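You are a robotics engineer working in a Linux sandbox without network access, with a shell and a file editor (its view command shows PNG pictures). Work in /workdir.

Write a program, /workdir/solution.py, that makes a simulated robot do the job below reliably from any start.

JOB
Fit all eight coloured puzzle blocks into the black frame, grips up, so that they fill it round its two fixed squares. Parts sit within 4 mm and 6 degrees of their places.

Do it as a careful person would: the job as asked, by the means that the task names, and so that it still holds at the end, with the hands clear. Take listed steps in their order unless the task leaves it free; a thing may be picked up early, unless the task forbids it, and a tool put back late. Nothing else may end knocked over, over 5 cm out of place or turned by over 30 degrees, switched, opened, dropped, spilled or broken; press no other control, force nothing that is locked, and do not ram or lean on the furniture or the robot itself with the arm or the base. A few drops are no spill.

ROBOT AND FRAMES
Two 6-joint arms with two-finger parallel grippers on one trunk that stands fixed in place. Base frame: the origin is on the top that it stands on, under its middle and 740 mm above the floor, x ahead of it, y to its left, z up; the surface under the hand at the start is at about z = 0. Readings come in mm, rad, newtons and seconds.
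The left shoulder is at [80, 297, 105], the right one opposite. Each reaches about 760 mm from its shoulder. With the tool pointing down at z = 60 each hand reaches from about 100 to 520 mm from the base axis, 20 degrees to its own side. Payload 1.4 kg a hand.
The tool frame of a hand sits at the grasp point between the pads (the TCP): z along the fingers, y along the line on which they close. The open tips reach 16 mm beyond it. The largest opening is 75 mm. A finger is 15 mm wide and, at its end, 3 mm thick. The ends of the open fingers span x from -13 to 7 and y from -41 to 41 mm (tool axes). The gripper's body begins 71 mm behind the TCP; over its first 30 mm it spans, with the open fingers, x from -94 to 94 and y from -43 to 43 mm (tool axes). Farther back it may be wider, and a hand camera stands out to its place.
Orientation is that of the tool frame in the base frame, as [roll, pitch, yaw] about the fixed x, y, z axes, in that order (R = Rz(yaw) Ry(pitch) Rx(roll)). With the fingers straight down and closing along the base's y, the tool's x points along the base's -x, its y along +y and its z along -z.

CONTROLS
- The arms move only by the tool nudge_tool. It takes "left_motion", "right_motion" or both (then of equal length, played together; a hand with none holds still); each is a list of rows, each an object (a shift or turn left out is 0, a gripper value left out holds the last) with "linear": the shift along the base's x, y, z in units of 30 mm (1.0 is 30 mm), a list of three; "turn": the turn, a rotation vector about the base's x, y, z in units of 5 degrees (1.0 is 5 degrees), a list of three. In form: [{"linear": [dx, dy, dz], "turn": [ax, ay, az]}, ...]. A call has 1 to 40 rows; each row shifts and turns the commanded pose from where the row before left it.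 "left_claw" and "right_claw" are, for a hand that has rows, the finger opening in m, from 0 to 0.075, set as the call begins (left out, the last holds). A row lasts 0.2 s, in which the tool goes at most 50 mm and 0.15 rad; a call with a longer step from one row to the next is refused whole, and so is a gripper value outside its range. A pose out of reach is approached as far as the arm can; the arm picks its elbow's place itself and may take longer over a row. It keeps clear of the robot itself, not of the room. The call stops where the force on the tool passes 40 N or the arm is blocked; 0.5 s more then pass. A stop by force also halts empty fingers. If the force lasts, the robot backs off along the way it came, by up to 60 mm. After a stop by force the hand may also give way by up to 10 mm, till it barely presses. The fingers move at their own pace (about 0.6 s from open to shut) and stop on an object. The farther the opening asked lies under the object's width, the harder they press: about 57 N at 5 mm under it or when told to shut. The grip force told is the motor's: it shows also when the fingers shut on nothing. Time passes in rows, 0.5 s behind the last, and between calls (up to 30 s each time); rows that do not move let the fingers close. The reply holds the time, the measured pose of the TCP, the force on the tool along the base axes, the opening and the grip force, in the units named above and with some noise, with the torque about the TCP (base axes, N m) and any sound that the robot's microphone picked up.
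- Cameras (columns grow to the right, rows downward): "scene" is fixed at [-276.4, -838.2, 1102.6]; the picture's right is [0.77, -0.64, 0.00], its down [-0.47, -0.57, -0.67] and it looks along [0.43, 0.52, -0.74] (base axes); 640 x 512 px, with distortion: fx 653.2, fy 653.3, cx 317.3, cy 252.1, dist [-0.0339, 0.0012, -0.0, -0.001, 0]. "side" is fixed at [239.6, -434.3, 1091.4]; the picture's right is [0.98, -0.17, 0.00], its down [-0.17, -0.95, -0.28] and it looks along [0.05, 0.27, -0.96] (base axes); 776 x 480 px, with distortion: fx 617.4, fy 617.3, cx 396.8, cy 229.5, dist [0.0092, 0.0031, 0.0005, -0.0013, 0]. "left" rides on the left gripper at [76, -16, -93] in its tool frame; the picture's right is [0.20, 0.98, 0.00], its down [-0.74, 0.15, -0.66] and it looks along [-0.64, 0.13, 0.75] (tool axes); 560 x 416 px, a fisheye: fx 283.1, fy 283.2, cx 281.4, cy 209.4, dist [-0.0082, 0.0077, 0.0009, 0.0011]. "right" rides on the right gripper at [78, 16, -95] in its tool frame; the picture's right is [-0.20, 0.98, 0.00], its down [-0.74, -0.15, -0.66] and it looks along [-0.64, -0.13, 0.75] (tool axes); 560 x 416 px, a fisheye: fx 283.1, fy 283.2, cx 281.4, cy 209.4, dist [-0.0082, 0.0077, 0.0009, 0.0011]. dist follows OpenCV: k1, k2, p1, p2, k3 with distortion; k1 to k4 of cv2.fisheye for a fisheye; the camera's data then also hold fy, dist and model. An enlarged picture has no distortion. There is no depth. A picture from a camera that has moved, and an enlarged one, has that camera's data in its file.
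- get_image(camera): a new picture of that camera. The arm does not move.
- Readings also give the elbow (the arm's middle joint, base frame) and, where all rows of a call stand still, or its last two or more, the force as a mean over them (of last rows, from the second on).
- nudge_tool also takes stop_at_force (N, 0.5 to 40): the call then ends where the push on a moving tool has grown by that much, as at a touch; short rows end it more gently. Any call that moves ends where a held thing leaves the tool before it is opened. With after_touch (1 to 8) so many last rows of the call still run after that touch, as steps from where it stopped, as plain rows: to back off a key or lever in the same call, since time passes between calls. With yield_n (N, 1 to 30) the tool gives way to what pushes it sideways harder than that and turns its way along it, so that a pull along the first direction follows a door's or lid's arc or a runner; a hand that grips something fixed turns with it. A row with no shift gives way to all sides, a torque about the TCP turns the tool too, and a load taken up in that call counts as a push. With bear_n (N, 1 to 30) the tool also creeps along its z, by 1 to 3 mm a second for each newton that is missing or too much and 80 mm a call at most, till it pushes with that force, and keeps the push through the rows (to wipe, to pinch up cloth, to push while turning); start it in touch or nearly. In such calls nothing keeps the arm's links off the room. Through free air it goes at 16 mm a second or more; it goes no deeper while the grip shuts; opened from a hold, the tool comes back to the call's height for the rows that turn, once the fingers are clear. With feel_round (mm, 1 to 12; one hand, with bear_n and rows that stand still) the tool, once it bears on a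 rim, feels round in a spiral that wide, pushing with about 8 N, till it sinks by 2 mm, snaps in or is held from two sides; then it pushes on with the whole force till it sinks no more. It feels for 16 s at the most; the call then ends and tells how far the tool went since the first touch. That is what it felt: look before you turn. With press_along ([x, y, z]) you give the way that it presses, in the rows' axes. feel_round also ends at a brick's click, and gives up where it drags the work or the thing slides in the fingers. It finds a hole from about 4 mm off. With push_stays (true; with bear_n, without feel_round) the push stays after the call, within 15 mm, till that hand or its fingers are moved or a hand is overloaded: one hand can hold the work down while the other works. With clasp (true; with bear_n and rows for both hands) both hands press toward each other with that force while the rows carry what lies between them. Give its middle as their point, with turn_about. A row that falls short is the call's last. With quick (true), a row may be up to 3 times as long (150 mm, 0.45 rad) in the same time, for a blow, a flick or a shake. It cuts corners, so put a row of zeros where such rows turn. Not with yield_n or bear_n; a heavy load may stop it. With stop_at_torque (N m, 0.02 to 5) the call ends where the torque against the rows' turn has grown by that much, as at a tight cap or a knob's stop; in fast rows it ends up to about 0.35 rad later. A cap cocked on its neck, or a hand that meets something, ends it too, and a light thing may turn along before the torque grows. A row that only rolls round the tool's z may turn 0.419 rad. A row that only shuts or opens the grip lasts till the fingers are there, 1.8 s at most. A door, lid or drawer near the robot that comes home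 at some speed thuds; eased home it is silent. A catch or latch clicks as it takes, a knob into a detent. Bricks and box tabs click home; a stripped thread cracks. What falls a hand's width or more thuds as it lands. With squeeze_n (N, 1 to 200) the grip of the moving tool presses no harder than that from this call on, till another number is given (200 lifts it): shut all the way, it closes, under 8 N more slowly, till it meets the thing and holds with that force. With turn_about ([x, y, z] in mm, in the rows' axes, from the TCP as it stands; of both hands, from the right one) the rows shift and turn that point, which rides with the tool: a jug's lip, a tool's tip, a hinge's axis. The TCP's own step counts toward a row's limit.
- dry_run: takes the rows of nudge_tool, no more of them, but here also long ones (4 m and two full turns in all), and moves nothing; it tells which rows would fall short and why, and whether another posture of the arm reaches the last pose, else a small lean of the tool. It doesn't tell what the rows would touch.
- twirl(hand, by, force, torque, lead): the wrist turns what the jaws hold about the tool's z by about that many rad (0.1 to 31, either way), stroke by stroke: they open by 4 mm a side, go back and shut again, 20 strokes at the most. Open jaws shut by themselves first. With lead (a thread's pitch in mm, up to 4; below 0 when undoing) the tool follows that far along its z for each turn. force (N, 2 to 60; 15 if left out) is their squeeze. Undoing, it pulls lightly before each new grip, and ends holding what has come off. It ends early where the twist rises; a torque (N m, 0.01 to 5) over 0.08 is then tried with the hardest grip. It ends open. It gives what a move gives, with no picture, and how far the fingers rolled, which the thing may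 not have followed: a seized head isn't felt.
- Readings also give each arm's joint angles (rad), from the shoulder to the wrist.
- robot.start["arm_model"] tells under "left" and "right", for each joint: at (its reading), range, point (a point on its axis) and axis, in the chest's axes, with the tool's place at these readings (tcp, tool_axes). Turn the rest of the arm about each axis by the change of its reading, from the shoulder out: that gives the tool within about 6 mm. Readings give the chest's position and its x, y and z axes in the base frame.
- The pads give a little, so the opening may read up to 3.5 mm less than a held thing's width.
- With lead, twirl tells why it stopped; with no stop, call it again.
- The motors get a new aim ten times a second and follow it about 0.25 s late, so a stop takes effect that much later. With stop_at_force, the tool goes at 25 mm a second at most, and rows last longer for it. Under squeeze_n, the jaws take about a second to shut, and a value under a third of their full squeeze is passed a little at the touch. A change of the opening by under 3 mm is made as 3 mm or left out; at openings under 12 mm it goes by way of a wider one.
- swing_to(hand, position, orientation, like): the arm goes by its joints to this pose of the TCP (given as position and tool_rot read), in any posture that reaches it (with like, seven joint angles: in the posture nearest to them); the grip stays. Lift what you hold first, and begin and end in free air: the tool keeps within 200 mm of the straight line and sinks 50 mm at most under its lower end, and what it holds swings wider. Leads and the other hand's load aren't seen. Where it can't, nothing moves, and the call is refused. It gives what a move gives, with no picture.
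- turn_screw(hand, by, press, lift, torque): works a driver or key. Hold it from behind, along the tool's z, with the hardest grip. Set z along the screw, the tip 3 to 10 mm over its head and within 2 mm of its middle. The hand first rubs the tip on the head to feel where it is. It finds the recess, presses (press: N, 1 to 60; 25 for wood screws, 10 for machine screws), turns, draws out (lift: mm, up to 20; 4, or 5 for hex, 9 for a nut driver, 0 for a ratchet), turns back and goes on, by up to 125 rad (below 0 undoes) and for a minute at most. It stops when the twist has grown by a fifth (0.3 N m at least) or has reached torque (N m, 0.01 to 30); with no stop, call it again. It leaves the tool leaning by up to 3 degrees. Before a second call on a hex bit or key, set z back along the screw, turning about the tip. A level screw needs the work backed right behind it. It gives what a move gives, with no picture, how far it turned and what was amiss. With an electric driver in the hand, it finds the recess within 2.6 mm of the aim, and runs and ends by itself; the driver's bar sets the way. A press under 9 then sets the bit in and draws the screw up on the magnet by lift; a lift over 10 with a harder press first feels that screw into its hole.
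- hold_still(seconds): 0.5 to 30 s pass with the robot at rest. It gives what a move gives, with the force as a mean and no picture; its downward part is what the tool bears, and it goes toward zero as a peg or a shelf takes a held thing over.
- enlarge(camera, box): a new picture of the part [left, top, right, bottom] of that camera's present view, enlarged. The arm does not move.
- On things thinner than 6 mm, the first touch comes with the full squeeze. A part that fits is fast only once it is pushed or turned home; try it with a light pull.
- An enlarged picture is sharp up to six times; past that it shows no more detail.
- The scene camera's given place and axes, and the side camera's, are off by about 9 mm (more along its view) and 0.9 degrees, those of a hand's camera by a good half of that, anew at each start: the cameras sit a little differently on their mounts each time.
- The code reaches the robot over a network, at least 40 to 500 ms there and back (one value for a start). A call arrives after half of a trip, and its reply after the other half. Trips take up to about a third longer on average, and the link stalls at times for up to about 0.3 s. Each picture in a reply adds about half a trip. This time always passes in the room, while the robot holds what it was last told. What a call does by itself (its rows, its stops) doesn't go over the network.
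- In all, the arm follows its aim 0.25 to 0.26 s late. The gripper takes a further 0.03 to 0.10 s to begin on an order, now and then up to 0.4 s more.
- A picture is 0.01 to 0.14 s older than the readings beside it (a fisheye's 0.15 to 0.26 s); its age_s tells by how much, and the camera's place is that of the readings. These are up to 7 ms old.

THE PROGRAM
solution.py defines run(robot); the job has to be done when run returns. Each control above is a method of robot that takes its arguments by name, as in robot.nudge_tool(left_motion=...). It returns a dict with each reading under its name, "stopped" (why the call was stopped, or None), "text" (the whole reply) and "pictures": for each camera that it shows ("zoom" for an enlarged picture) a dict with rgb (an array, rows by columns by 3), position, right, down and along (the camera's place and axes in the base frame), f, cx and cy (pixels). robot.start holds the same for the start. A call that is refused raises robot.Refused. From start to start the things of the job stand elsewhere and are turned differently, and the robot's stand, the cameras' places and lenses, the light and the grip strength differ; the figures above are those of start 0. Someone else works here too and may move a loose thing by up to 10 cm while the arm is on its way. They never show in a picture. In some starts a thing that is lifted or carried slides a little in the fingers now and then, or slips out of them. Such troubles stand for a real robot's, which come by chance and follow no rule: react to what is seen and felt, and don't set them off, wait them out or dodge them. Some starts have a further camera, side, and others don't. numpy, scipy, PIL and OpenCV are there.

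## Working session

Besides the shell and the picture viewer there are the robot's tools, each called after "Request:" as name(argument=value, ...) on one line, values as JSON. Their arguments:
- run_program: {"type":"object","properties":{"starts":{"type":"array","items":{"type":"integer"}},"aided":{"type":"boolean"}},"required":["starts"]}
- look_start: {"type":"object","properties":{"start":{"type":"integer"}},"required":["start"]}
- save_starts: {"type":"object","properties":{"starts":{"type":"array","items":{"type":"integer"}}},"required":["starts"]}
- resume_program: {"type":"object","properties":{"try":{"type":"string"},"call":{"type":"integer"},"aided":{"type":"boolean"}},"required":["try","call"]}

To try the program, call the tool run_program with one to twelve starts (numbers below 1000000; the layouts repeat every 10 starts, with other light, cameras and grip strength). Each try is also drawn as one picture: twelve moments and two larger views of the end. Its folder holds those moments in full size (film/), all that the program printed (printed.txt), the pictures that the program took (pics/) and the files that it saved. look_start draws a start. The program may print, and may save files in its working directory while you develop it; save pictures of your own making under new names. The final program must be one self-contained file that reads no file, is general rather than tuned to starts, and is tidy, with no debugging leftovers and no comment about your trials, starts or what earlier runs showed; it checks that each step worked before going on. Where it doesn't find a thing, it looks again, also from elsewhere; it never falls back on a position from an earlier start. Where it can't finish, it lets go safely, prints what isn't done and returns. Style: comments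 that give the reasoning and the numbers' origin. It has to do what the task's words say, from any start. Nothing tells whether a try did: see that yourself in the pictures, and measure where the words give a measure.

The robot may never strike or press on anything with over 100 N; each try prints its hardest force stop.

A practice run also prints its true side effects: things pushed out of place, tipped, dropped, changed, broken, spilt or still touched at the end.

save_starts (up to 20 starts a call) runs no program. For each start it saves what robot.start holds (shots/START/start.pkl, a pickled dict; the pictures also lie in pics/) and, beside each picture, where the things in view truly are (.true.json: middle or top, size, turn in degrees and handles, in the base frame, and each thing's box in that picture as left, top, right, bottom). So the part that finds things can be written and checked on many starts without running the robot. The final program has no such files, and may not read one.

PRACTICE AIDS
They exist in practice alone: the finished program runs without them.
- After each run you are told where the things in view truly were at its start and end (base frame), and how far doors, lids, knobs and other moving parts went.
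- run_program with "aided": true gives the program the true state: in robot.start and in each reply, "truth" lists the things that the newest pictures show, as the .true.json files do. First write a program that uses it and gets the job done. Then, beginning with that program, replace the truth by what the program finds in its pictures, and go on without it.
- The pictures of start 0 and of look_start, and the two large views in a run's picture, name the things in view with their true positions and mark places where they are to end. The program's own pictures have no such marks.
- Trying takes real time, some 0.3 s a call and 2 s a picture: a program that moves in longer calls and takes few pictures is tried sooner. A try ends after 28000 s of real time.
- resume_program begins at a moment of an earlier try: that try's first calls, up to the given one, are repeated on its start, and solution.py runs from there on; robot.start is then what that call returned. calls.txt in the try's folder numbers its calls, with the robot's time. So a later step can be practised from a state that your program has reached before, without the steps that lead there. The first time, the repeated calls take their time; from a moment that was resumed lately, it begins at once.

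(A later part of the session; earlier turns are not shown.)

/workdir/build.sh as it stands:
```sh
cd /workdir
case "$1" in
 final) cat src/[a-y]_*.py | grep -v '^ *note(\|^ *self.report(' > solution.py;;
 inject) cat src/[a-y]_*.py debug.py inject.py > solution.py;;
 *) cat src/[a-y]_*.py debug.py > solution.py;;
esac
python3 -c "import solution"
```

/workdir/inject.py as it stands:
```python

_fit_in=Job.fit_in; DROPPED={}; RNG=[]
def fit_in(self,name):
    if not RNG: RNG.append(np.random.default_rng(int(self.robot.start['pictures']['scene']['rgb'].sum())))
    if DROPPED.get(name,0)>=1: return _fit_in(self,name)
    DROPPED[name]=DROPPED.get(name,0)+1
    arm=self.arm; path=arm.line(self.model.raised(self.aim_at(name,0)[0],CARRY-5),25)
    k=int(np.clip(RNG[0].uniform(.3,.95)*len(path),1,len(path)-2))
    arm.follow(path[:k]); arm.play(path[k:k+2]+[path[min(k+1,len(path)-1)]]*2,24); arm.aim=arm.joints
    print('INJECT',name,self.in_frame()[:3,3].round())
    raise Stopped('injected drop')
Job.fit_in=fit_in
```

View /workdir/tmp_a.png

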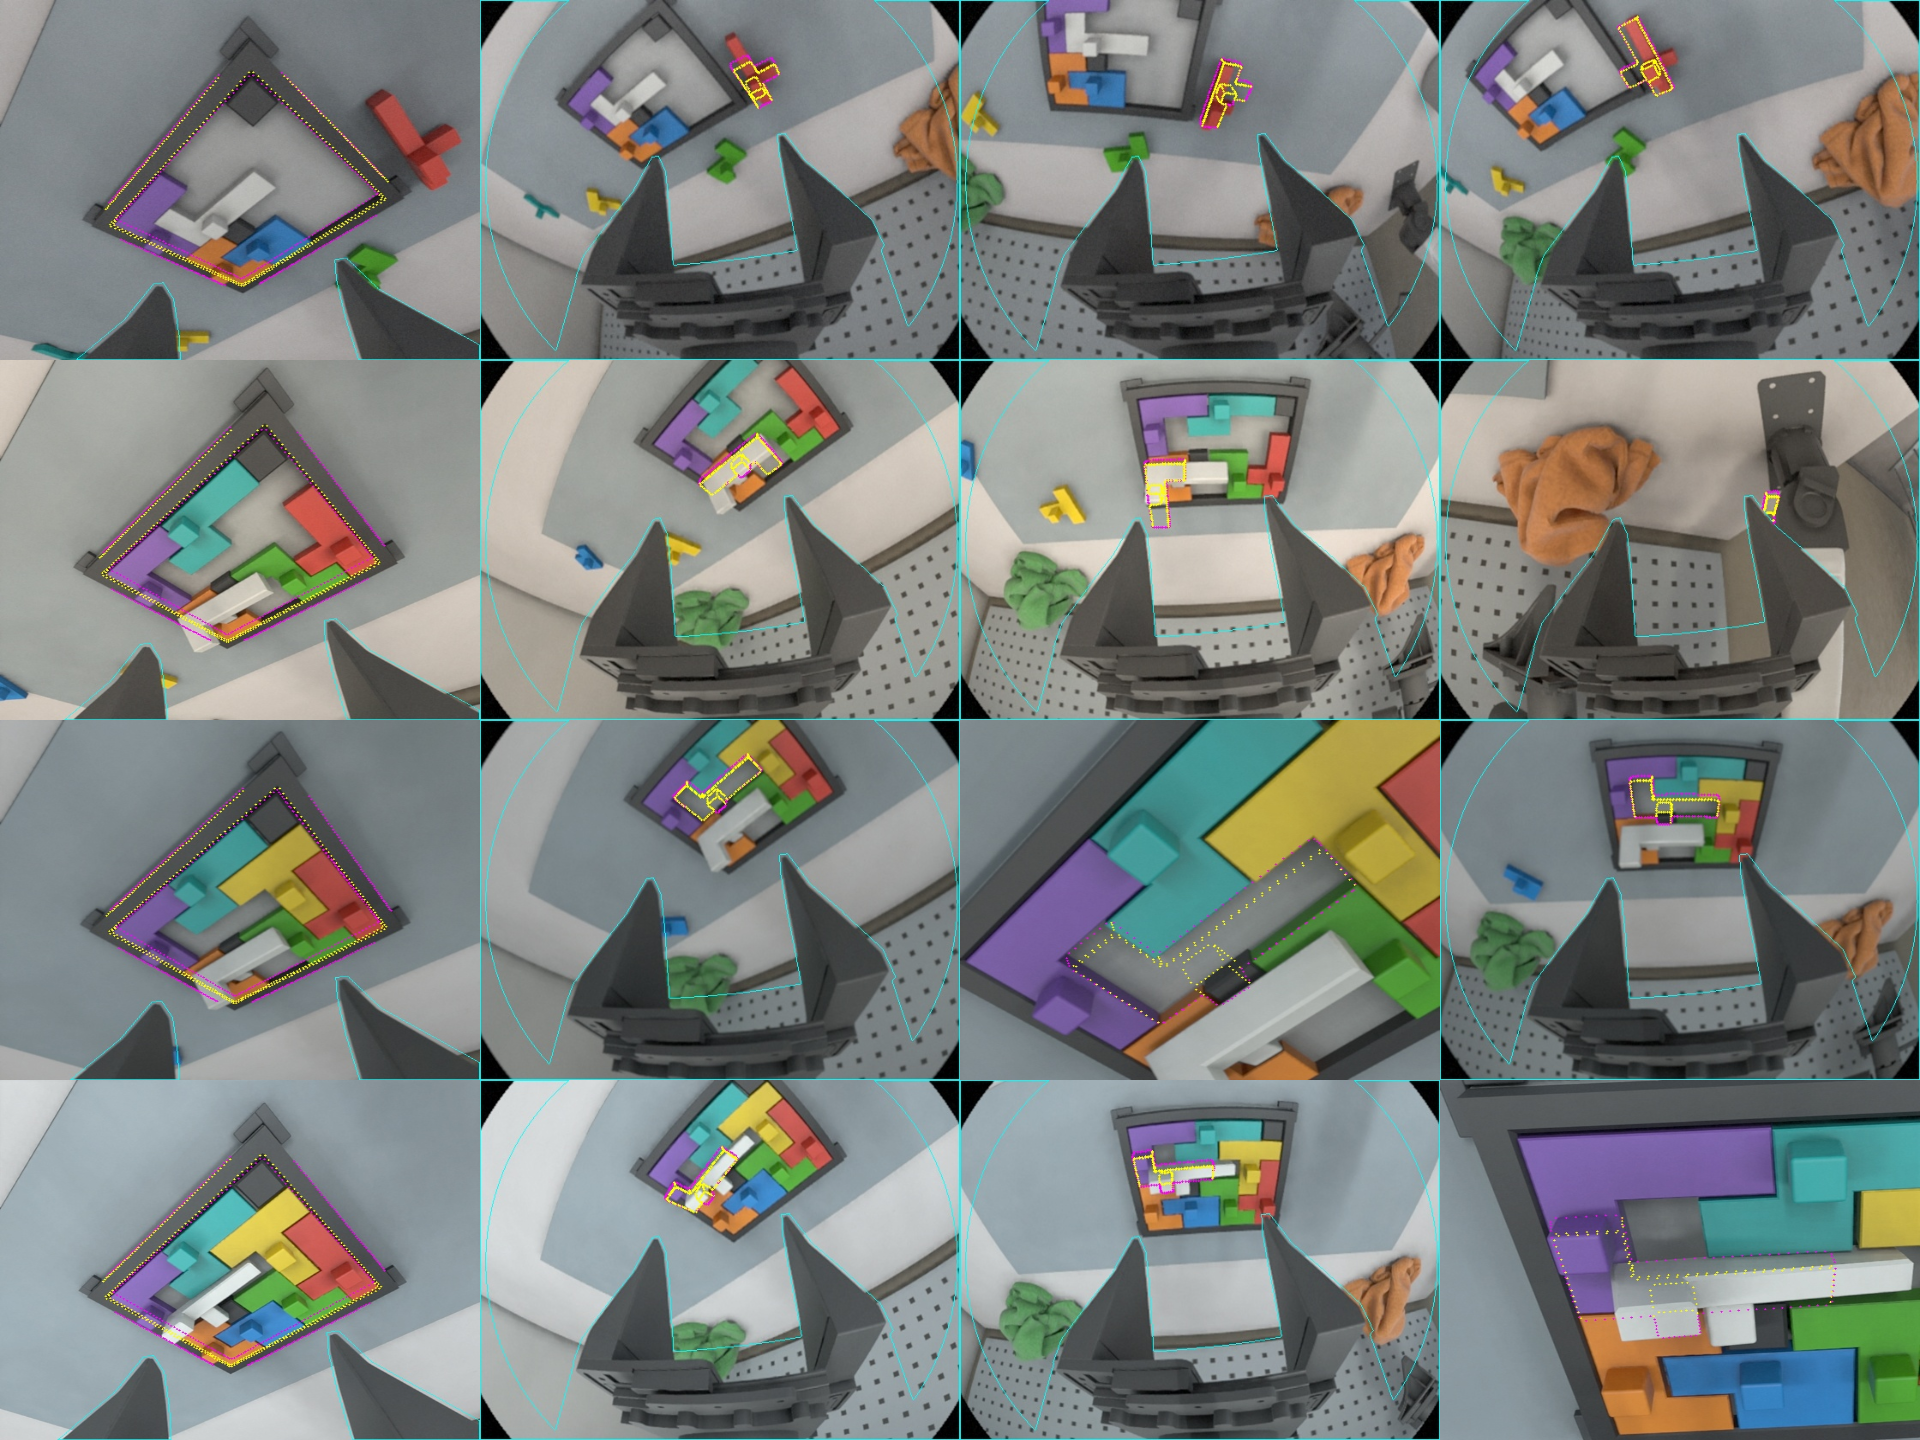

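Request:
run_program(starts=[100,101,102,103,104,105,106,107,108,109,118,114])

```text
start 100: the program ran to its end; ended at 853 s after 454 calls; force stops 0; side effects: none; picture: runs/023_start100/film.png
truly, at the start (base frame, mm): puzzle block middle [173.0, 62.0, 19.0], turned -70.0 degrees; puzzle block middle [469.0, -132.0, 22.0], turned 59.0 degrees; puzzle block middle [319.0, -368.0, 22.0], turned -107.0 degrees; puzzle block middle [93.0, -161.0, 21.0], turned 99.0 degrees; puzzle block middle [588.0, -319.0, 22.0], turned -7.0 degrees; puzzle block middle [406.0, -385.0, 22.0], turned -137.0 degrees; puzzle block middle [291.0, 15.0, 22.0], turned -53.0 degrees; puzzle block middle [632.0, -471.0, 20.0], turned 18.0 degrees; puzzle frame middle [378.0, -237.0, 16.0], turned -45.0 degrees; puzzle board middle [378.0, -237.0, 7.0], turned -45.0 degrees; orange t-shirt middle [307.0, 210.0, 35.0], its own corners (two of the hem, then the upper outer ends) [[247.0, 164.0, 2.0], [295.0, 227.0, 2.0], [392.0, 148.0, 1.0], [209.0, 229.0, 1.0]], the middle of its top edge [412.0, 229.0, 2.0], 17% lying open; green t-shirt middle [828.0, -309.0, 38.0], its own corners (two of the hem, then the upper outer ends) [[884.0, -333.0, 2.0], [820.0, -321.0, 1.0], [771.0, -227.0, 1.0], [852.0, -259.0, 1.0]], the middle of its top edge [812.0, -285.0, 64.0], 16% lying open
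truly, at the end (base frame, mm): puzzle block middle [358.0, -187.0, 27.0], turned -45.0 degrees; puzzle block middle [386.0, -201.0, 27.0], turned 136.0 degrees; puzzle block middle [421.0, -222.0, 27.0], turned -45.0 degrees; puzzle block middle [435.0, -250.0, 27.0], turned -45.0 degrees; puzzle block middle [344.0, -216.0, 27.0], turned -45.0 degrees; puzzle block middle [373.0, -258.0, 27.0], turned -45.0 degrees; puzzle block middle [386.0, -287.0, 27.0], turned -45.0 degrees; puzzle block middle [344.0, -259.0, 27.0], turned -46.0 degrees; puzzle frame middle [378.0, -237.0, 16.0], turned -45.0 degrees; puzzle board middle [378.0, -237.0, 7.0], turned -45.0 degrees; orange t-shirt middle [307.0, 210.0, 35.0], its own corners (two of the hem, then the upper outer ends) [[247.0, 164.0, 2.0], [295.0, 227.0, 2.0], [392.0, 148.0, 1.0], [209.0, 229.0, 1.0]], the middle of its top edge [412.0, 229.0, 2.0], 17% lying open
All eight blocks are in the frame.

start 101: the program ran to its end; ended at 895 s after 451 calls; force stops 0; side effects: none; picture: runs/023_start101/film.png
truly, at the start (base frame, mm): puzzle block middle [285.0, 23.0, 22.0], turned -8.0 degrees; puzzle block middle [500.0, -103.0, 22.0], turned -103.0 degrees; puzzle block middle [389.0, -353.0, 22.0], turned 138.0 degrees; puzzle block middle [193.0, -50.0, 22.0], turned 106.0 degrees; puzzle block middle [600.0, -222.0, 22.0], turned 113.0 degrees; puzzle block middle [515.0, -422.0, 22.0], turned 135.0 degrees; puzzle block middle [222.0, -224.0, 20.0], turned 135.0 degrees; puzzle block middle [677.0, -408.0, 22.0], turned 52.0 degrees; orange t-shirt middle [342.0, 246.0, 35.0], its own corners (two of the hem, then the upper outer ends) [[283.0, 199.0, 2.0], [330.0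, 263.0, 2.0], [427.0, 183.0, 1.0], [244.0, 264.0, 1.0]], the middle of its top edge [449.0, 266.0, 2.0], 18% lying open; puzzle frame middle [414.0, -202.0, 16.0], turned -45.0 degrees; puzzle board middle [414.0, -202.0, 7.0], turned -45.0 degrees
truly, at the end (base frame, mm): puzzle block middle [393.0, -151.0, 27.0], turned -45.0 degrees; puzzle block middle [422.0, -166.0, 27.0], turned -45.0 degrees; puzzle block middle [457.0, -187.0, 27.0], turned -45.0 degrees; puzzle block middle [472.0, -215.0, 27.0], turned -45.0 degrees; puzzle block middle [379.0, -179.0, 27.0], turned -45.0 degrees; puzzle block middle [408.0, -222.0, 27.0], turned -45.0 degrees; puzzle block middle [422.0, -251.0, 27.0], turned -45.0 degrees; puzzle block middle [380.0, -222.0, 27.0], turned -45.0 degrees; puzzle frame middle [414.0, -201.0, 16.0], turned -45.0 degrees; orange t-shirt middle [342.0, 246.0, 35.0], its own corners (two of the hem, then the upper outer ends) [[283.0, 199.0, 2.0], [330.0, 263.0, 2.0], [427.0, 183.0, 1.0], [244.0, 264.0, 1.0]], the middle of its top edge [449.0, 266.0, 2.0], 18% lying open; puzzle board middle [414.0, -202.0, 7.0], turned -45.0 degrees
All eight blocks are in the frame.

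start 102: the program ran to its end; ended at 871 s after 472 calls; force stops 0; side effects: none; picture: runs/023_start102/film.png
truly, at the start (base frame, mm): puzzle block middle [187.0, 63.0, 20.0], turned -89.0 degrees; puzzle block middle [463.0, -63.0, 22.0], turned -57.0 degrees; puzzle block middle [617.0, -471.0, 22.0], turned -171.0 degrees; puzzle block middle [231.0, -24.0, 22.0], turned 53.0 degrees; puzzle block middle [606.0, -305.0, 22.0], turned -129.0 degrees; puzzle block middle [553.0, -382.0, 22.0], turned -167.0 degrees; puzzle block middle [175.0, -94.0, 22.0], turned -39.0 degrees; puzzle block middle [369.0, -367.0, 20.0], turned -50.0 degrees; orange t-shirt middle [342.0, 246.0, 34.0], its own corners (two of the hem, then the upper outer ends) [[283.0, 199.0, 2.0], [330.0, 263.0, 2.0], [427.0, 183.0, 1.0], [244.0, 264.0, 1.0]], the middle of its top edge [449.0, 266.0, 2.0], 18% lying open; puzzle frame middle [414.0, -202.0, 16.0], turned -45.0 degrees; puzzle board middle [414.0, -202.0, 7.0], turned -45.0 degrees
truly, at the end (base frame, mm): puzzle block middle [393.0, -152.0, 27.0], turned -45.0 degrees; puzzle block middle [421.0, -166.0, 27.0], turned 134.0 degrees; puzzle block middle [457.0, -187.0, 27.0], turned -45.0 degrees; puzzle block middle [471.0, -216.0, 27.0], turned -45.0 degrees; puzzle block middle [378.0, -179.0, 27.0], turned -45.0 degrees; puzzle block middle [407.0, -222.0, 27.0], turned -45.0 degrees; puzzle block middle [422.0, -251.0, 27.0], turned -45.0 degrees; puzzle block middle [379.0, -222.0, 27.0], turned -45.0 degrees; puzzle frame middle [414.0, -201.0, 16.0], turned -45.0 degrees; orange t-shirt middle [342.0, 246.0, 34.0], its own corners (two of the hem, then the upper outer ends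) [[283.0, 199.0, 2.0], [330.0, 263.0, 2.0], [427.0, 183.0, 1.0], [244.0, 264.0, 1.0]], the middle of its top edge [449.0, 266.0, 2.0], 18% lying open; puzzle board middle [414.0, -202.0, 7.0], turned -45.0 degrees
All eight blocks are in the frame.

start 103: the program ran to its end; ended at 924 s after 481 calls; force stops 0; side effects: none; picture: runs/023_start103/film.png
truly, at the start (base frame, mm): puzzle block middle [361.0, 164.0, 20.0], turned -172.0 degrees; puzzle block middle [401.0, -45.0, 22.0], turned 95.0 degrees; puzzle block middle [258.0, -390.0, 22.0], turned 167.0 degrees; puzzle block middle [290.0, 140.0, 22.0], turned 101.0 degrees; puzzle block middle [291.0, -51.0, 22.0], turned 171.0 degrees; puzzle block middle [291.0, -489.0, 22.0], turned -120.0 degrees; puzzle block middle [156.0, -177.0, 22.0], turned -22.0 degrees; puzzle block middle [405.0, -493.0, 22.0], turned 69.0 degrees; puzzle frame middle [300.0, -185.0, 16.0], turned -90.0 degrees; puzzle board middle [300.0, -185.0, 7.0], turned -90.0 degrees; orange t-shirt middle [566.0, 181.0, 35.0], its own corners (two of the hem, then the upper outer ends) [[491.0, 191.0, 2.0], [569.0, 202.0, 2.0], [582.0, 77.0, 1.0], [510.0, 264.0, 1.0]], the middle of its top edge [653.0, 121.0, 2.0], 17% lying open; green t-shirt middle [567.0, -554.0, 38.0], its own corners (two of the hem, then the upper outer ends) [[589.0, -611.0, 2.0], [553.0, -556.0, 1.0], [585.0, -456.0, 1.0], [620.0, -536.0, 1.0]], the middle of its top edge [572.0, -526.0, 64.0], 16% lying open
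truly, at the end (base frame, mm): puzzle block middle [321.0, -134.0, 27.0], turned -90.0 degrees; puzzle block middle [331.0, -164.0, 27.0], turned -90.0 degrees; puzzle block middle [341.0, -204.0, 27.0], turned -90.0 degrees; puzzle block middle [331.0, -235.0, 27.0], turned -90.0 degrees; puzzle block middle [291.0, -144.0, 27.0], turned -90.0 degrees; puzzle block middle [281.0, -194.0, 27.0], turned -90.0 degrees; puzzle block middle [272.0, -224.0, 27.0], turned -90.0 degrees; puzzle block middle [261.0, -174.0, 27.0], turned -89.0 degrees; puzzle frame middle [301.0, -185.0, 16.0], turned -90.0 degrees; puzzle board middle [300.0, -185.0, 7.0], turned -90.0 degrees; orange t-shirt middle [566.0, 181.0, 35.0], its own corners (two of the hem, then the upper outer ends) [[491.0, 191.0, 2.0], [569.0, 202.0, 2.0], [582.0, 77.0, 1.0], [510.0, 264.0, 1.0]], the middle of its top edge [653.0, 121.0, 2.0], 17% lying open
Setback with the yellow block: it is no longer where it was
Setback: not seen in its place: purple
All eight blocks are in the frame.

start 104: the program ran to its end; ended at 954 s after 443 calls; force stops 0; side effects: none; picture: runs/023_start104/film.png
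truly, at the start (base frame, mm): puzzle block middle [184.0, 59.0, 20.0], turned 53.0 degrees; puzzle block middle [382.0, 3.0, 22.0], turned -74.0 degrees; puzzle block middle [592.0, -463.0, 22.0], turned 173.0 degrees; puzzle block middle [242.0, -12.0, 22.0], turned -87.0 degrees; puzzle block middle [553.0, -118.0, 18.0], turned 24.0 degrees; puzzle block middle [422.0, -428.0, 19.0], turned -58.0 degrees; puzzle block middle [240.0, -172.0, 22.0], turned 163.0 degrees; puzzle block middle [712.0, -353.0, 22.0], turned 17.0 degrees; orange t-shirt middle [342.0, 246.0, 34.0], its own corners (two of the hem, then the upper outer ends) [[283.0, 199.0, 2.0], [330.0, 263.0, 2.0], [427.0, 183.0, 1.0], [244.0, 264.0, 1.0]], the middle of its top edge [449.0, 266.0, 2.0], 18% lying open; puzzle frame middle [414.0, -202.0, 16.0], turned -45.0 degrees; puzzle board middle [414.0, -202.0, 7.0], turned -45.0 degrees
truly, at the end (base frame, mm): puzzle block middle [392.0, -151.0, 27.0], turned -45.0 degrees; puzzle block middle [420.0, -165.0, 27.0], turned 135.0 degrees; puzzle block middle [455.0, -186.0, 27.0], turned -45.0 degrees; puzzle block middle [471.0, -215.0, 27.0], turned -45.0 degrees; puzzle block middle [378.0, -180.0, 27.0], turned -45.0 degrees; puzzle block middle [407.0, -223.0, 27.0], turned -45.0 degrees; puzzle block middle [421.0, -251.0, 27.0], turned -45.0 degrees; puzzle block middle [378.0, -222.0, 27.0], turned -45.0 degrees; puzzle frame middle [414.0, -201.0, 16.0], turned -45.0 degrees; orange t-shirt middle [342.0, 246.0, 34.0], its own corners (two of the hem, then the upper outer ends) [[283.0, 199.0, 2.0], [330.0, 263.0, 2.0], [427.0, 183.0, 1.0], [244.0, 264.0, 1.0]], the middle of its top edge [449.0, 266.0, 2.0], 18% lying open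; puzzle board middle [414.0, -202.0, 7.0], turned -45.0 degrees
All eight blocks are in the frame.

start 105: the program ran to its end; ended at 909 s after 460 calls; force stops 0; side effects: none; picture: runs/023_start105/film.png
truly, at the start (base frame, mm): puzzle block middle [193.0, -18.0, 22.0], turned 66.0 degrees; puzzle block middle [484.0, -158.0, 22.0], turned -9.0 degrees; puzzle block middle [537.0, -400.0, 22.0], turned -137.0 degrees; puzzle block middle [72.0, -140.0, 21.0], turned -94.0 degrees; puzzle block middle [563.0, -236.0, 22.0], turned -65.0 degrees; puzzle block middle [557.0, -488.0, 22.0], turned -1.0 degrees; puzzle block middle [208.0, -247.0, 22.0], turned -69.0 degrees; puzzle block middle [626.0, -320.0, 22.0], turned 109.0 degrees; orange t-shirt middle [307.0, 210.0, 35.0], its own corners (two of the hem, then the upper outer ends) [[247.0, 164.0, 2.0], [295.0, 227.0, 2.0], [392.0, 148.0, 1.0], [209.0, 229.0, 1.0]], the middle of its top edge [412.0, 229.0, 2.0], 17% lying open; puzzle frame middle [378.0, -237.0, 16.0], turned -45.0 degrees; puzzle board middle [378.0, -237.0, 7.0], turned -45.0 degrees
truly, at the end (base frame, mm): puzzle block middle [357.0, -187.0, 27.0], turned -45.0 degrees; puzzle block middle [385.0, -201.0, 27.0], turned 135.0 degrees; puzzle block middle [421.0, -223.0, 27.0], turned -45.0 degrees; puzzle block middle [435.0, -251.0, 27.0], turned -45.0 degrees; puzzle block middle [344.0, -215.0, 27.0], turned -45.0 degrees; puzzle block middle [372.0, -258.0, 27.0], turned -45.0 degrees; puzzle block middle [386.0, -287.0, 27.0], turned -45.0 degrees; puzzle block middle [344.0, -258.0, 27.0], turned -45.0 degrees; puzzle frame middle [378.0, -237.0, 16.0], turned -45.0 degrees; puzzle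 board middle [378.0, -237.0, 7.0], turned -45.0 degrees; orange t-shirt middle [307.0, 210.0, 35.0], its own corners (two of the hem, then the upper outer ends) [[247.0, 164.0, 2.0], [295.0, 227.0, 2.0], [392.0, 148.0, 1.0], [209.0, 229.0, 1.0]], the middle of its top edge [412.0, 229.0, 2.0], 17% lying open
Setback with the orange block: the hand does not get over its grip
All eight blocks are in the frame.

start 106: the program ran to its end; ended at 1081 s after 524 calls; force stops 0; side effects: none; picture: runs/023_start106/film.png
truly, at the start (base frame, mm): puzzle block middle [157.0, 27.0, 21.0], turned -26.0 degrees; puzzle block middle [385.0, -23.0, 22.0], turned 158.0 degrees; puzzle block middle [508.0, -384.0, 22.0], turned 22.0 degrees; puzzle block middle [122.0, -88.0, 22.0], turned 120.0 degrees; puzzle block middle [582.0, -170.0, 22.0], turned -5.0 degrees; puzzle block middle [562.0, -435.0, 22.0], turned 45.0 degrees; puzzle block middle [303.0, 25.0, 22.0], turned -108.0 degrees; puzzle block middle [666.0, -311.0, 22.0], turned -79.0 degrees; orange t-shirt middle [341.0, 247.0, 34.0], its own corners (two of the hem, then the upper outer ends) [[283.0, 199.0, 2.0], [330.0, 263.0, 2.0], [427.0, 183.0, 1.0], [244.0, 264.0, 1.0]], the middle of its top edge [449.0, 267.0, 2.0], 18% lying open; puzzle frame middle [414.0, -202.0, 16.0], turned -45.0 degrees; puzzle board middle [414.0, -202.0, 7.0], turned -45.0 degrees
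truly, at the end (base frame, mm): puzzle block middle [393.0, -151.0, 27.0], turned -45.0 degrees; puzzle block middle [421.0, -165.0, 27.0], turned -45.0 degrees; puzzle block middle [456.0, -186.0, 27.0], turned -45.0 degrees; puzzle block middle [471.0, -215.0, 27.0], turned -45.0 degrees; puzzle block middle [379.0, -179.0, 27.0], turned -45.0 degrees; puzzle block middle [407.0, -221.0, 27.0], turned -45.0 degrees; puzzle block middle [420.0, -250.0, 27.0], turned -45.0 degrees; puzzle block middle [379.0, -221.0, 27.0], turned -45.0 degrees; puzzle frame middle [414.0, -201.0, 16.0], turned -45.0 degrees; orange t-shirt middle [341.0, 247.0, 34.0], its own corners (two of the hem, then the upper outer ends) [[283.0, 199.0, 2.0], [330.0, 263.0, 2.0], [427.0, 183.0, 1.0], [244.0, 264.0, 1.0]], the middle of its top edge [449.0, 267.0, 2.0], 18% lying open; puzzle board middle [414.0, -202.0, 7.0], turned -45.0 degrees
Setback with the teal block: the fingers do not get to its grip
All eight blocks are in the frame.

start 107: the program ran to its end; ended at 786 s after 424 calls; force stops 0; side effects: none; picture: runs/023_start107/film.png
truly, at the start (base frame, mm): puzzle block middle [204.0, 107.0, 18.0], turned 65.0 degrees; puzzle block middle [330.0, -42.0, 22.0], turned 154.0 degrees; puzzle block middle [512.0, -378.0, 22.0], turned 83.0 degrees; puzzle block middle [223.0, 4.0, 22.0], turned -58.0 degrees; puzzle block middle [576.0, -247.0, 22.0], turned 40.0 degrees; puzzle block middle [300.0, -280.0, 22.0], turned 89.0 degrees; puzzle block middle [224.0, -155.0, 22.0], turned 133.0 degrees; puzzle block middle [666.0, -290.0, 22.0], turned 170.0 degrees; orange t-shirt middle [342.0, 246.0, 35.0], its own corners (two of the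 hem, then the upper outer ends) [[283.0, 199.0, 2.0], [330.0, 263.0, 2.0], [427.0, 183.0, 1.0], [244.0, 264.0, 1.0]], the middle of its top edge [449.0, 266.0, 2.0], 17% lying open; puzzle frame middle [414.0, -202.0, 16.0], turned -45.0 degrees; puzzle board middle [414.0, -202.0, 7.0], turned -45.0 degrees
truly, at the end (base frame, mm): puzzle block middle [392.0, -151.0, 27.0], turned -45.0 degrees; puzzle block middle [421.0, -165.0, 27.0], turned -45.0 degrees; puzzle block middle [456.0, -187.0, 27.0], turned -45.0 degrees; puzzle block middle [470.0, -215.0, 27.0], turned -45.0 degrees; puzzle block middle [379.0, -179.0, 27.0], turned -45.0 degrees; puzzle block middle [407.0, -222.0, 27.0], turned -45.0 degrees; puzzle block middle [420.0, -251.0, 27.0], turned -45.0 degrees; puzzle block middle [379.0, -221.0, 27.0], turned -45.0 degrees; puzzle frame middle [414.0, -201.0, 16.0], turned -45.0 degrees; orange t-shirt middle [342.0, 246.0, 35.0], its own corners (two of the hem, then the upper outer ends) [[283.0, 199.0, 2.0], [330.0, 263.0, 2.0], [427.0, 183.0, 1.0], [244.0, 264.0, 1.0]], the middle of its top edge [449.0, 266.0, 2.0], 17% lying open; puzzle board middle [414.0, -202.0, 7.0], turned -45.0 degrees
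All eight blocks are in the frame.

start 108: the program ran to its end; ended at 991 s after 493 calls; force stops 0; side effects: none; picture: runs/023_start108/film.png
truly, at the start (base frame, mm): puzzle block middle [156.0, 32.0, 22.0], turned -57.0 degrees; puzzle block middle [344.0, -22.0, 22.0], turned -122.0 degrees; puzzle block middle [255.0, -315.0, 22.0], turned 69.0 degrees; puzzle block middle [125.0, -73.0, 22.0], turned -149.0 degrees; puzzle block middle [474.0, -136.0, 22.0], turned 10.0 degrees; puzzle block middle [549.0, -417.0, 22.0], turned 81.0 degrees; puzzle block middle [197.0, -180.0, 22.0], turned 100.0 degrees; puzzle block middle [355.0, -400.0, 22.0], turned 136.0 degrees; puzzle frame middle [378.0, -237.0, 16.0], turned -45.0 degrees; puzzle board middle [378.0, -237.0, 7.0], turned -45.0 degrees; orange t-shirt middle [307.0, 210.0, 35.0], its own corners (two of the hem, then the upper outer ends) [[247.0, 164.0, 2.0], [295.0, 227.0, 2.0], [392.0, 148.0, 1.0], [209.0, 229.0, 1.0]], the middle of its top edge [412.0, 229.0, 2.0], 17% lying open; green t-shirt middle [828.0, -309.0, 38.0], its own corners (two of the hem, then the upper outer ends) [[884.0, -333.0, 2.0], [820.0, -321.0, 1.0], [771.0, -227.0, 1.0], [852.0, -259.0, 1.0]], the middle of its top edge [812.0, -285.0, 64.0], 16% lying open
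truly, at the end (base frame, mm): puzzle block middle [359.0, -187.0, 27.0], turned -45.0 degrees; puzzle block middle [387.0, -201.0, 27.0], turned -45.0 degrees; puzzle block middle [422.0, -223.0, 27.0], turned -45.0 degrees; puzzle block middle [436.0, -251.0, 27.0], turned -45.0 degrees; puzzle block middle [345.0, -215.0, 27.0], turned -45.0 degrees; puzzle block middle [373.0, -258.0, 27.0], turned -45.0 degrees; puzzle block middle [386.0, -287.0, 27.0], turned -45.0 degrees; puzzle block middle [344.0, -257.0, 27.0], turned -45.0 degrees; puzzle frame middle [379.0, -237.0, 16.0], turned -45.0 degrees; puzzle board middle [378.0, -237.0, 7.0], turned -45.0 degrees; orange t-shirt middle [307.0, 210.0, 35.0], its own corners (two of the hem, then the upper outer ends) [[247.0, 164.0, 2.0], [295.0, 227.0, 2.0], [392.0, 148.0, 1.0], [209.0, 229.0, 1.0]], the middle of its top edge [412.0, 229.0, 2.0], 17% lying open
Setback with the white block: stopped in row 7 (right hand): the held thing left the tool; the commanded pose is now the measured one
Setback with the white block: the fingers do not get to its grip
All eight blocks are in the frame.

start 109: the program ran to its end; ended at 912 s after 429 calls; force stops 0; side effects: none; picture: runs/023_start109/film.png
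truly, at the start (base frame, mm): puzzle block middle [207.0, -59.0, 22.0], turned 69.0 degrees; puzzle block middle [381.0, 12.0, 22.0], turned 123.0 degrees; puzzle block middle [639.0, -301.0, 22.0], turned -88.0 degrees; puzzle block middle [156.0, 35.0, 19.0], turned 49.0 degrees; puzzle block middle [537.0, -260.0, 22.0], turned 149.0 degrees; puzzle block middle [571.0, -363.0, 22.0], turned -138.0 degrees; puzzle block middle [276.0, 59.0, 22.0], turned -55.0 degrees; puzzle block middle [343.0, -279.0, 22.0], turned -50.0 degrees; orange t-shirt middle [342.0, 246.0, 34.0], its own corners (two of the hem, then the upper outer ends) [[283.0, 199.0, 2.0], [330.0, 263.0, 2.0], [427.0, 183.0, 1.0], [244.0, 264.0, 1.0]], the middle of its top edge [449.0, 266.0, 2.0], 18% lying open; puzzle frame middle [414.0, -202.0, 16.0], turned -45.0 degrees; puzzle board middle [414.0, -202.0, 7.0], turned -45.0 degrees
truly, at the end (base frame, mm): puzzle block middle [393.0, -151.0, 27.0], turned -45.0 degrees; puzzle block middle [422.0, -166.0, 27.0], turned -45.0 degrees; puzzle block middle [457.0, -188.0, 27.0], turned -45.0 degrees; puzzle block middle [471.0, -216.0, 27.0], turned -45.0 degrees; puzzle block middle [379.0, -180.0, 27.0], turned -44.0 degrees; puzzle block middle [407.0, -222.0, 27.0], turned -44.0 degrees; puzzle block middle [422.0, -251.0, 27.0], turned -45.0 degrees; puzzle block middle [379.0, -223.0, 27.0], turned -44.0 degrees; puzzle frame middle [414.0, -201.0, 16.0], turned -45.0 degrees; orange t-shirt middle [342.0, 246.0, 34.0], its own corners (two of the hem, then the upper outer ends) [[283.0, 199.0, 2.0], [330.0, 263.0, 2.0], [427.0, 183.0, 1.0], [244.0, 264.0, 1.0]], the middle of its top edge [449.0, 266.0, 2.0], 18% lying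 open; puzzle board middle [414.0, -202.0, 7.0], turned -45.0 degrees
Setback with the yellow block: it is no longer where it was
All eight blocks are in the frame.

start 118: the program ran to its end; ended at 1010 s after 437 calls; force stops 0; side effects: none; picture: runs/023_start118/film.png
truly, at the start (base frame, mm): puzzle block middle [156.0, 32.0, 22.0], turned -57.0 degrees; puzzle block middle [344.0, -22.0, 22.0], turned -122.0 degrees; puzzle block middle [255.0, -315.0, 22.0], turned 69.0 degrees; puzzle block middle [125.0, -73.0, 22.0], turned -149.0 degrees; puzzle block middle [474.0, -136.0, 22.0], turned 10.0 degrees; puzzle block middle [549.0, -417.0, 22.0], turned 81.0 degrees; puzzle block middle [197.0, -180.0, 22.0], turned 100.0 degrees; puzzle block middle [355.0, -400.0, 22.0], turned 136.0 degrees; puzzle frame middle [378.0, -237.0, 16.0], turned -45.0 degrees; puzzle board middle [378.0, -237.0, 7.0], turned -45.0 degrees; orange t-shirt middle [307.0, 210.0, 35.0], its own corners (two of the hem, then the upper outer ends) [[247.0, 164.0, 2.0], [295.0, 227.0, 2.0], [392.0, 148.0, 1.0], [209.0, 229.0, 1.0]], the middle of its top edge [412.0, 229.0, 2.0], 17% lying open; green t-shirt middle [828.0, -309.0, 38.0], its own corners (two of the hem, then the upper outer ends) [[884.0, -333.0, 2.0], [820.0, -321.0, 1.0], [771.0, -227.0, 1.0], [852.0, -259.0, 1.0]], the middle of its top edge [812.0, -285.0, 64.0], 16% lying open
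truly, at the end (base frame, mm): puzzle block middle [358.0, -187.0, 27.0], turned -45.0 degrees; puzzle block middle [386.0, -200.0, 27.0], turned -45.0 degrees; puzzle block middle [422.0, -223.0, 27.0], turned -45.0 degrees; puzzle block middle [436.0, -251.0, 27.0], turned -45.0 degrees; puzzle block middle [344.0, -215.0, 27.0], turned -45.0 degrees; puzzle block middle [373.0, -258.0, 27.0], turned -45.0 degrees; puzzle block middle [387.0, -286.0, 27.0], turned -45.0 degrees; puzzle block middle [344.0, -258.0, 27.0], turned -45.0 degrees; puzzle frame middle [379.0, -237.0, 16.0], turned -45.0 degrees; puzzle board middle [378.0, -237.0, 7.0], turned -45.0 degrees; orange t-shirt middle [307.0, 210.0, 35.0], its own corners (two of the hem, then the upper outer ends) [[247.0, 164.0, 2.0], [295.0, 227.0, 2.0], [392.0, 148.0, 1.0], [209.0, 229.0, 1.0]], the middle of its top edge [412.0, 229.0, 2.0], 17% lying open
All eight blocks are in the frame.

start 114: the program ran to its end; ended at 907 s after 475 calls; force stops 0; side effects: none; picture: runs/023_start114/film.png
truly, at the start (base frame, mm): puzzle block middle [184.0, 59.0, 20.0], turned 53.0 degrees; puzzle block middle [382.0, 3.0, 22.0], turned -74.0 degrees; puzzle block middle [592.0, -463.0, 22.0], turned 173.0 degrees; puzzle block middle [242.0, -12.0, 22.0], turned -87.0 degrees; puzzle block middle [553.0, -118.0, 18.0], turned 24.0 degrees; puzzle block middle [422.0, -428.0, 19.0], turned -58.0 degrees; puzzle block middle [240.0, -172.0, 22.0], turned 163.0 degrees; puzzle block middle [712.0, -353.0, 22.0], turned 17.0 degrees; orange t-shirt middle [342.0, 246.0, 34.0], its own corners (two of the hem, then the upper outer ends) [[283.0, 199.0, 2.0], [330.0, 263.0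, 2.0], [427.0, 183.0, 1.0], [244.0, 264.0, 1.0]], the middle of its top edge [449.0, 266.0, 2.0], 18% lying open; puzzle frame middle [414.0, -202.0, 16.0], turned -45.0 degrees; puzzle board middle [414.0, -202.0, 7.0], turned -45.0 degrees
truly, at the end (base frame, mm): puzzle block middle [392.0, -152.0, 27.0], turned -45.0 degrees; puzzle block middle [420.0, -166.0, 27.0], turned 135.0 degrees; puzzle block middle [455.0, -187.0, 27.0], turned -45.0 degrees; puzzle block middle [470.0, -216.0, 27.0], turned -45.0 degrees; puzzle block middle [378.0, -180.0, 27.0], turned -45.0 degrees; puzzle block middle [406.0, -222.0, 27.0], turned -45.0 degrees; puzzle block middle [420.0, -251.0, 27.0], turned -45.0 degrees; puzzle block middle [378.0, -222.0, 27.0], turned -45.0 degrees; puzzle frame middle [414.0, -201.0, 16.0], turned -45.0 degrees; orange t-shirt middle [342.0, 246.0, 34.0], its own corners (two of the hem, then the upper outer ends) [[283.0, 199.0, 2.0], [330.0, 263.0, 2.0], [427.0, 183.0, 1.0], [244.0, 264.0, 1.0]], the middle of its top edge [449.0, 266.0, 2.0], 18% lying open; puzzle board middle [414.0, -202.0, 7.0], turned -45.0 degrees
All eight blocks are in the frame.
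```

View /workdir/runs/023_start103/film.png

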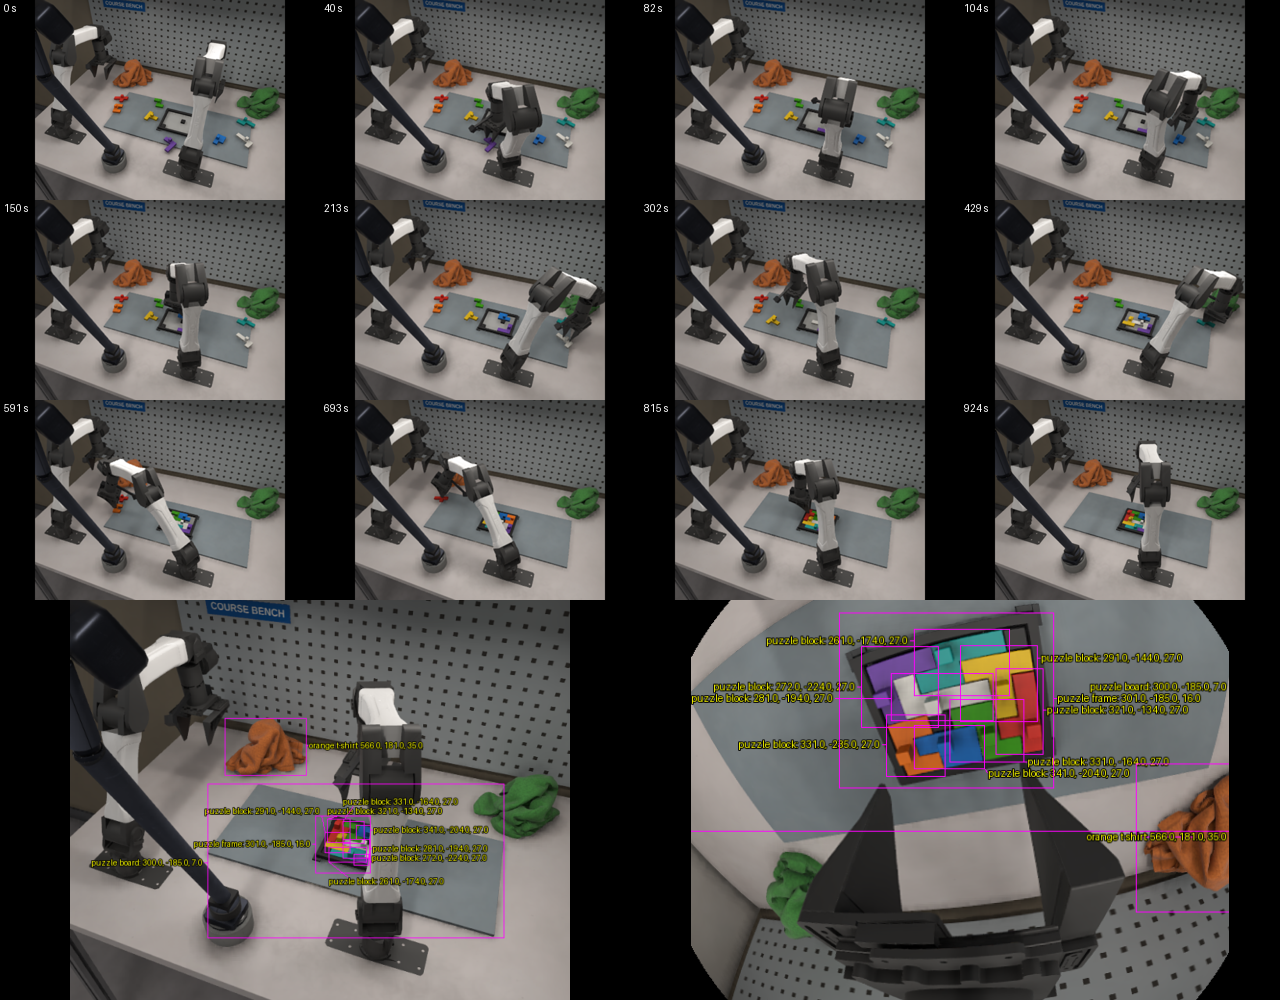

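```bash
cd /workdir; tail -32 runs/023_start103/calls.txt | cut -c1-150; ls runs/023_start103/pics | grep png | tail -16
```

```text
450 869.6 s nudge_tool
451 869.7 s enlarge
452 872.0 s nudge_tool
453 872.1 s enlarge
454 874.0 s swing_to
455 876.7 s nudge_tool
456 876.8 s enlarge
457 880.7 s nudge_tool
458 880.8 s enlarge
459 883.8 s nudge_tool
460 885.6 s nudge_tool
461 887.4 s nudge_tool
462 889.3 s nudge_tool
463 889.4 s enlarge
464 892.6 s nudge_tool
465 894.6 s nudge_tool
466 896.4 s nudge_tool
467 898.2 s nudge_tool
468 900.1 s nudge_tool
469 901.9 s nudge_tool
470 903.7 s nudge_tool
471 906.0 s nudge_tool
472 908.2 s nudge_tool
473 910.2 s nudge_tool
474 912.0 s nudge_tool
475 913.9 s nudge_tool
476 914.0 s enlarge
477 916.6 s nudge_tool
478 919.6 s nudge_tool
479 919.7 s enlarge
480 923.8 s nudge_tool
481 923.9 s enlarge
481_zoom.png
486_right.png
487_zoom.png
489_right.png
490_zoom.png
491_zoom.png
493_zoom.png
497_zoom.png
503_zoom.png
505_zoom.png
508_zoom.png
510_zoom.png
515_zoom.png
529_zoom.png
532_zoom.png
534_zoom.png
```

```bash
cd /workdir; python3 - <<'E'
import cv2,numpy as np
ims=[cv2.resize(cv2.imread(f'runs/023_start103/pics/{n}.png'),(640,520)) for n in ('481_zoom','487_zoom','490_zoom','491_zoom','493_zoom','534_zoom')]
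cv2.imwrite('tmp_a.png',np.vstack([np.hstack(ims[:3]),np.hstack(ims[3:])]))
E
sed -n 425,450p runs/023_start103/calls.txt; ls runs/023_start103/pics | grep png | tail -22 | head -8
```

```text
425 824.6 s enlarge
426 827.2 s nudge_tool
427 830.2 s nudge_tool
428 830.4 s enlarge
429 834.6 s nudge_tool
430 834.7 s enlarge
431 837.8 s nudge_tool
432 839.8 s nudge_tool
433 840.6 s swing_to
434 843.7 s nudge_tool
435 843.8 s get_image
436 845.0 s enlarge
437 848.4 s nudge_tool
438 848.4 s get_image
439 849.2 s enlarge
440 849.6 s enlarge
441 853.4 s nudge_tool
442 853.5 s enlarge
443 854.6 s swing_to
444 858.1 s nudge_tool
445 858.2 s enlarge
446 860.7 s nudge_tool
447 862.9 s nudge_tool
448 864.7 s nudge_tool
449 866.4 s nudge_tool
450 869.6 s nudge_tool
447_zoom.png
449_zoom.png
453_zoom.png
459_zoom.png
476_zoom.png
479_zoom.png
481_zoom.png
486_right.png
```

View /workdir/tmp_a.png

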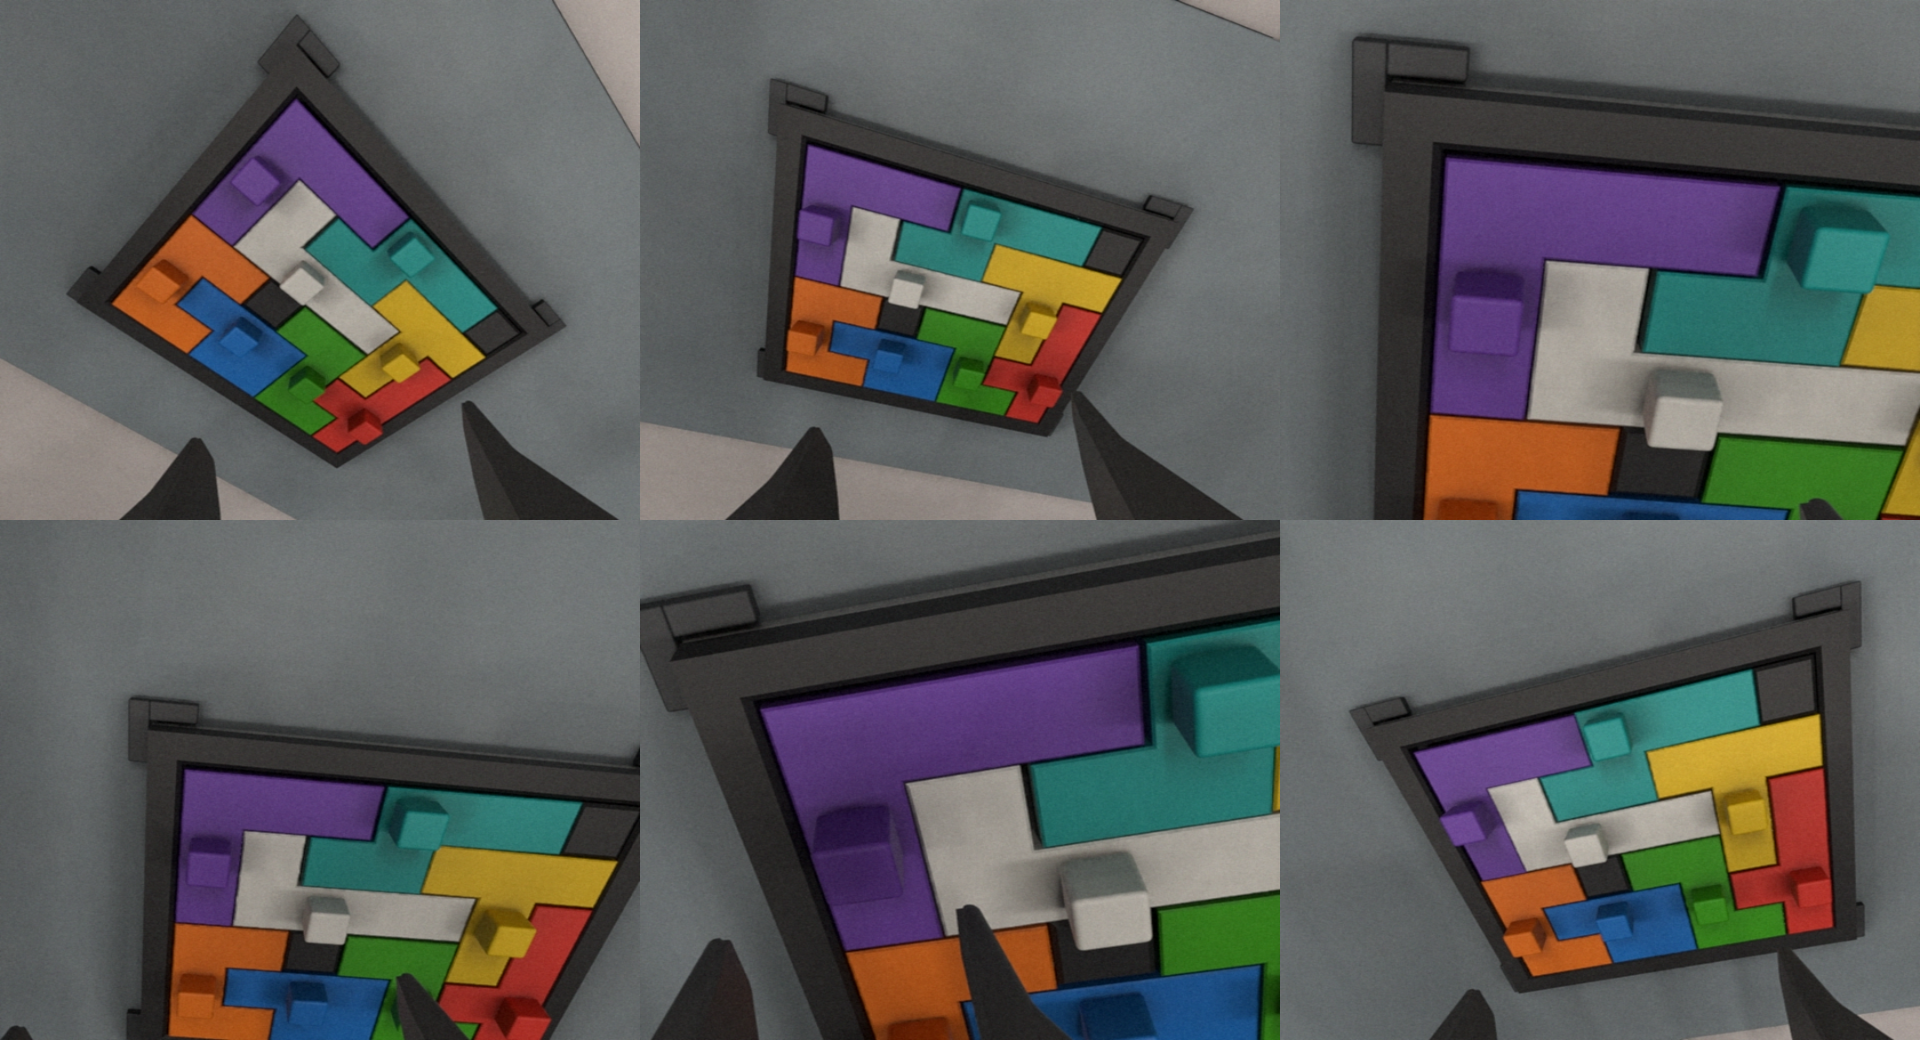

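```bash
cd /workdir; cp solution.py final_v1.py; sh build.sh
```

```text
(no output)
```

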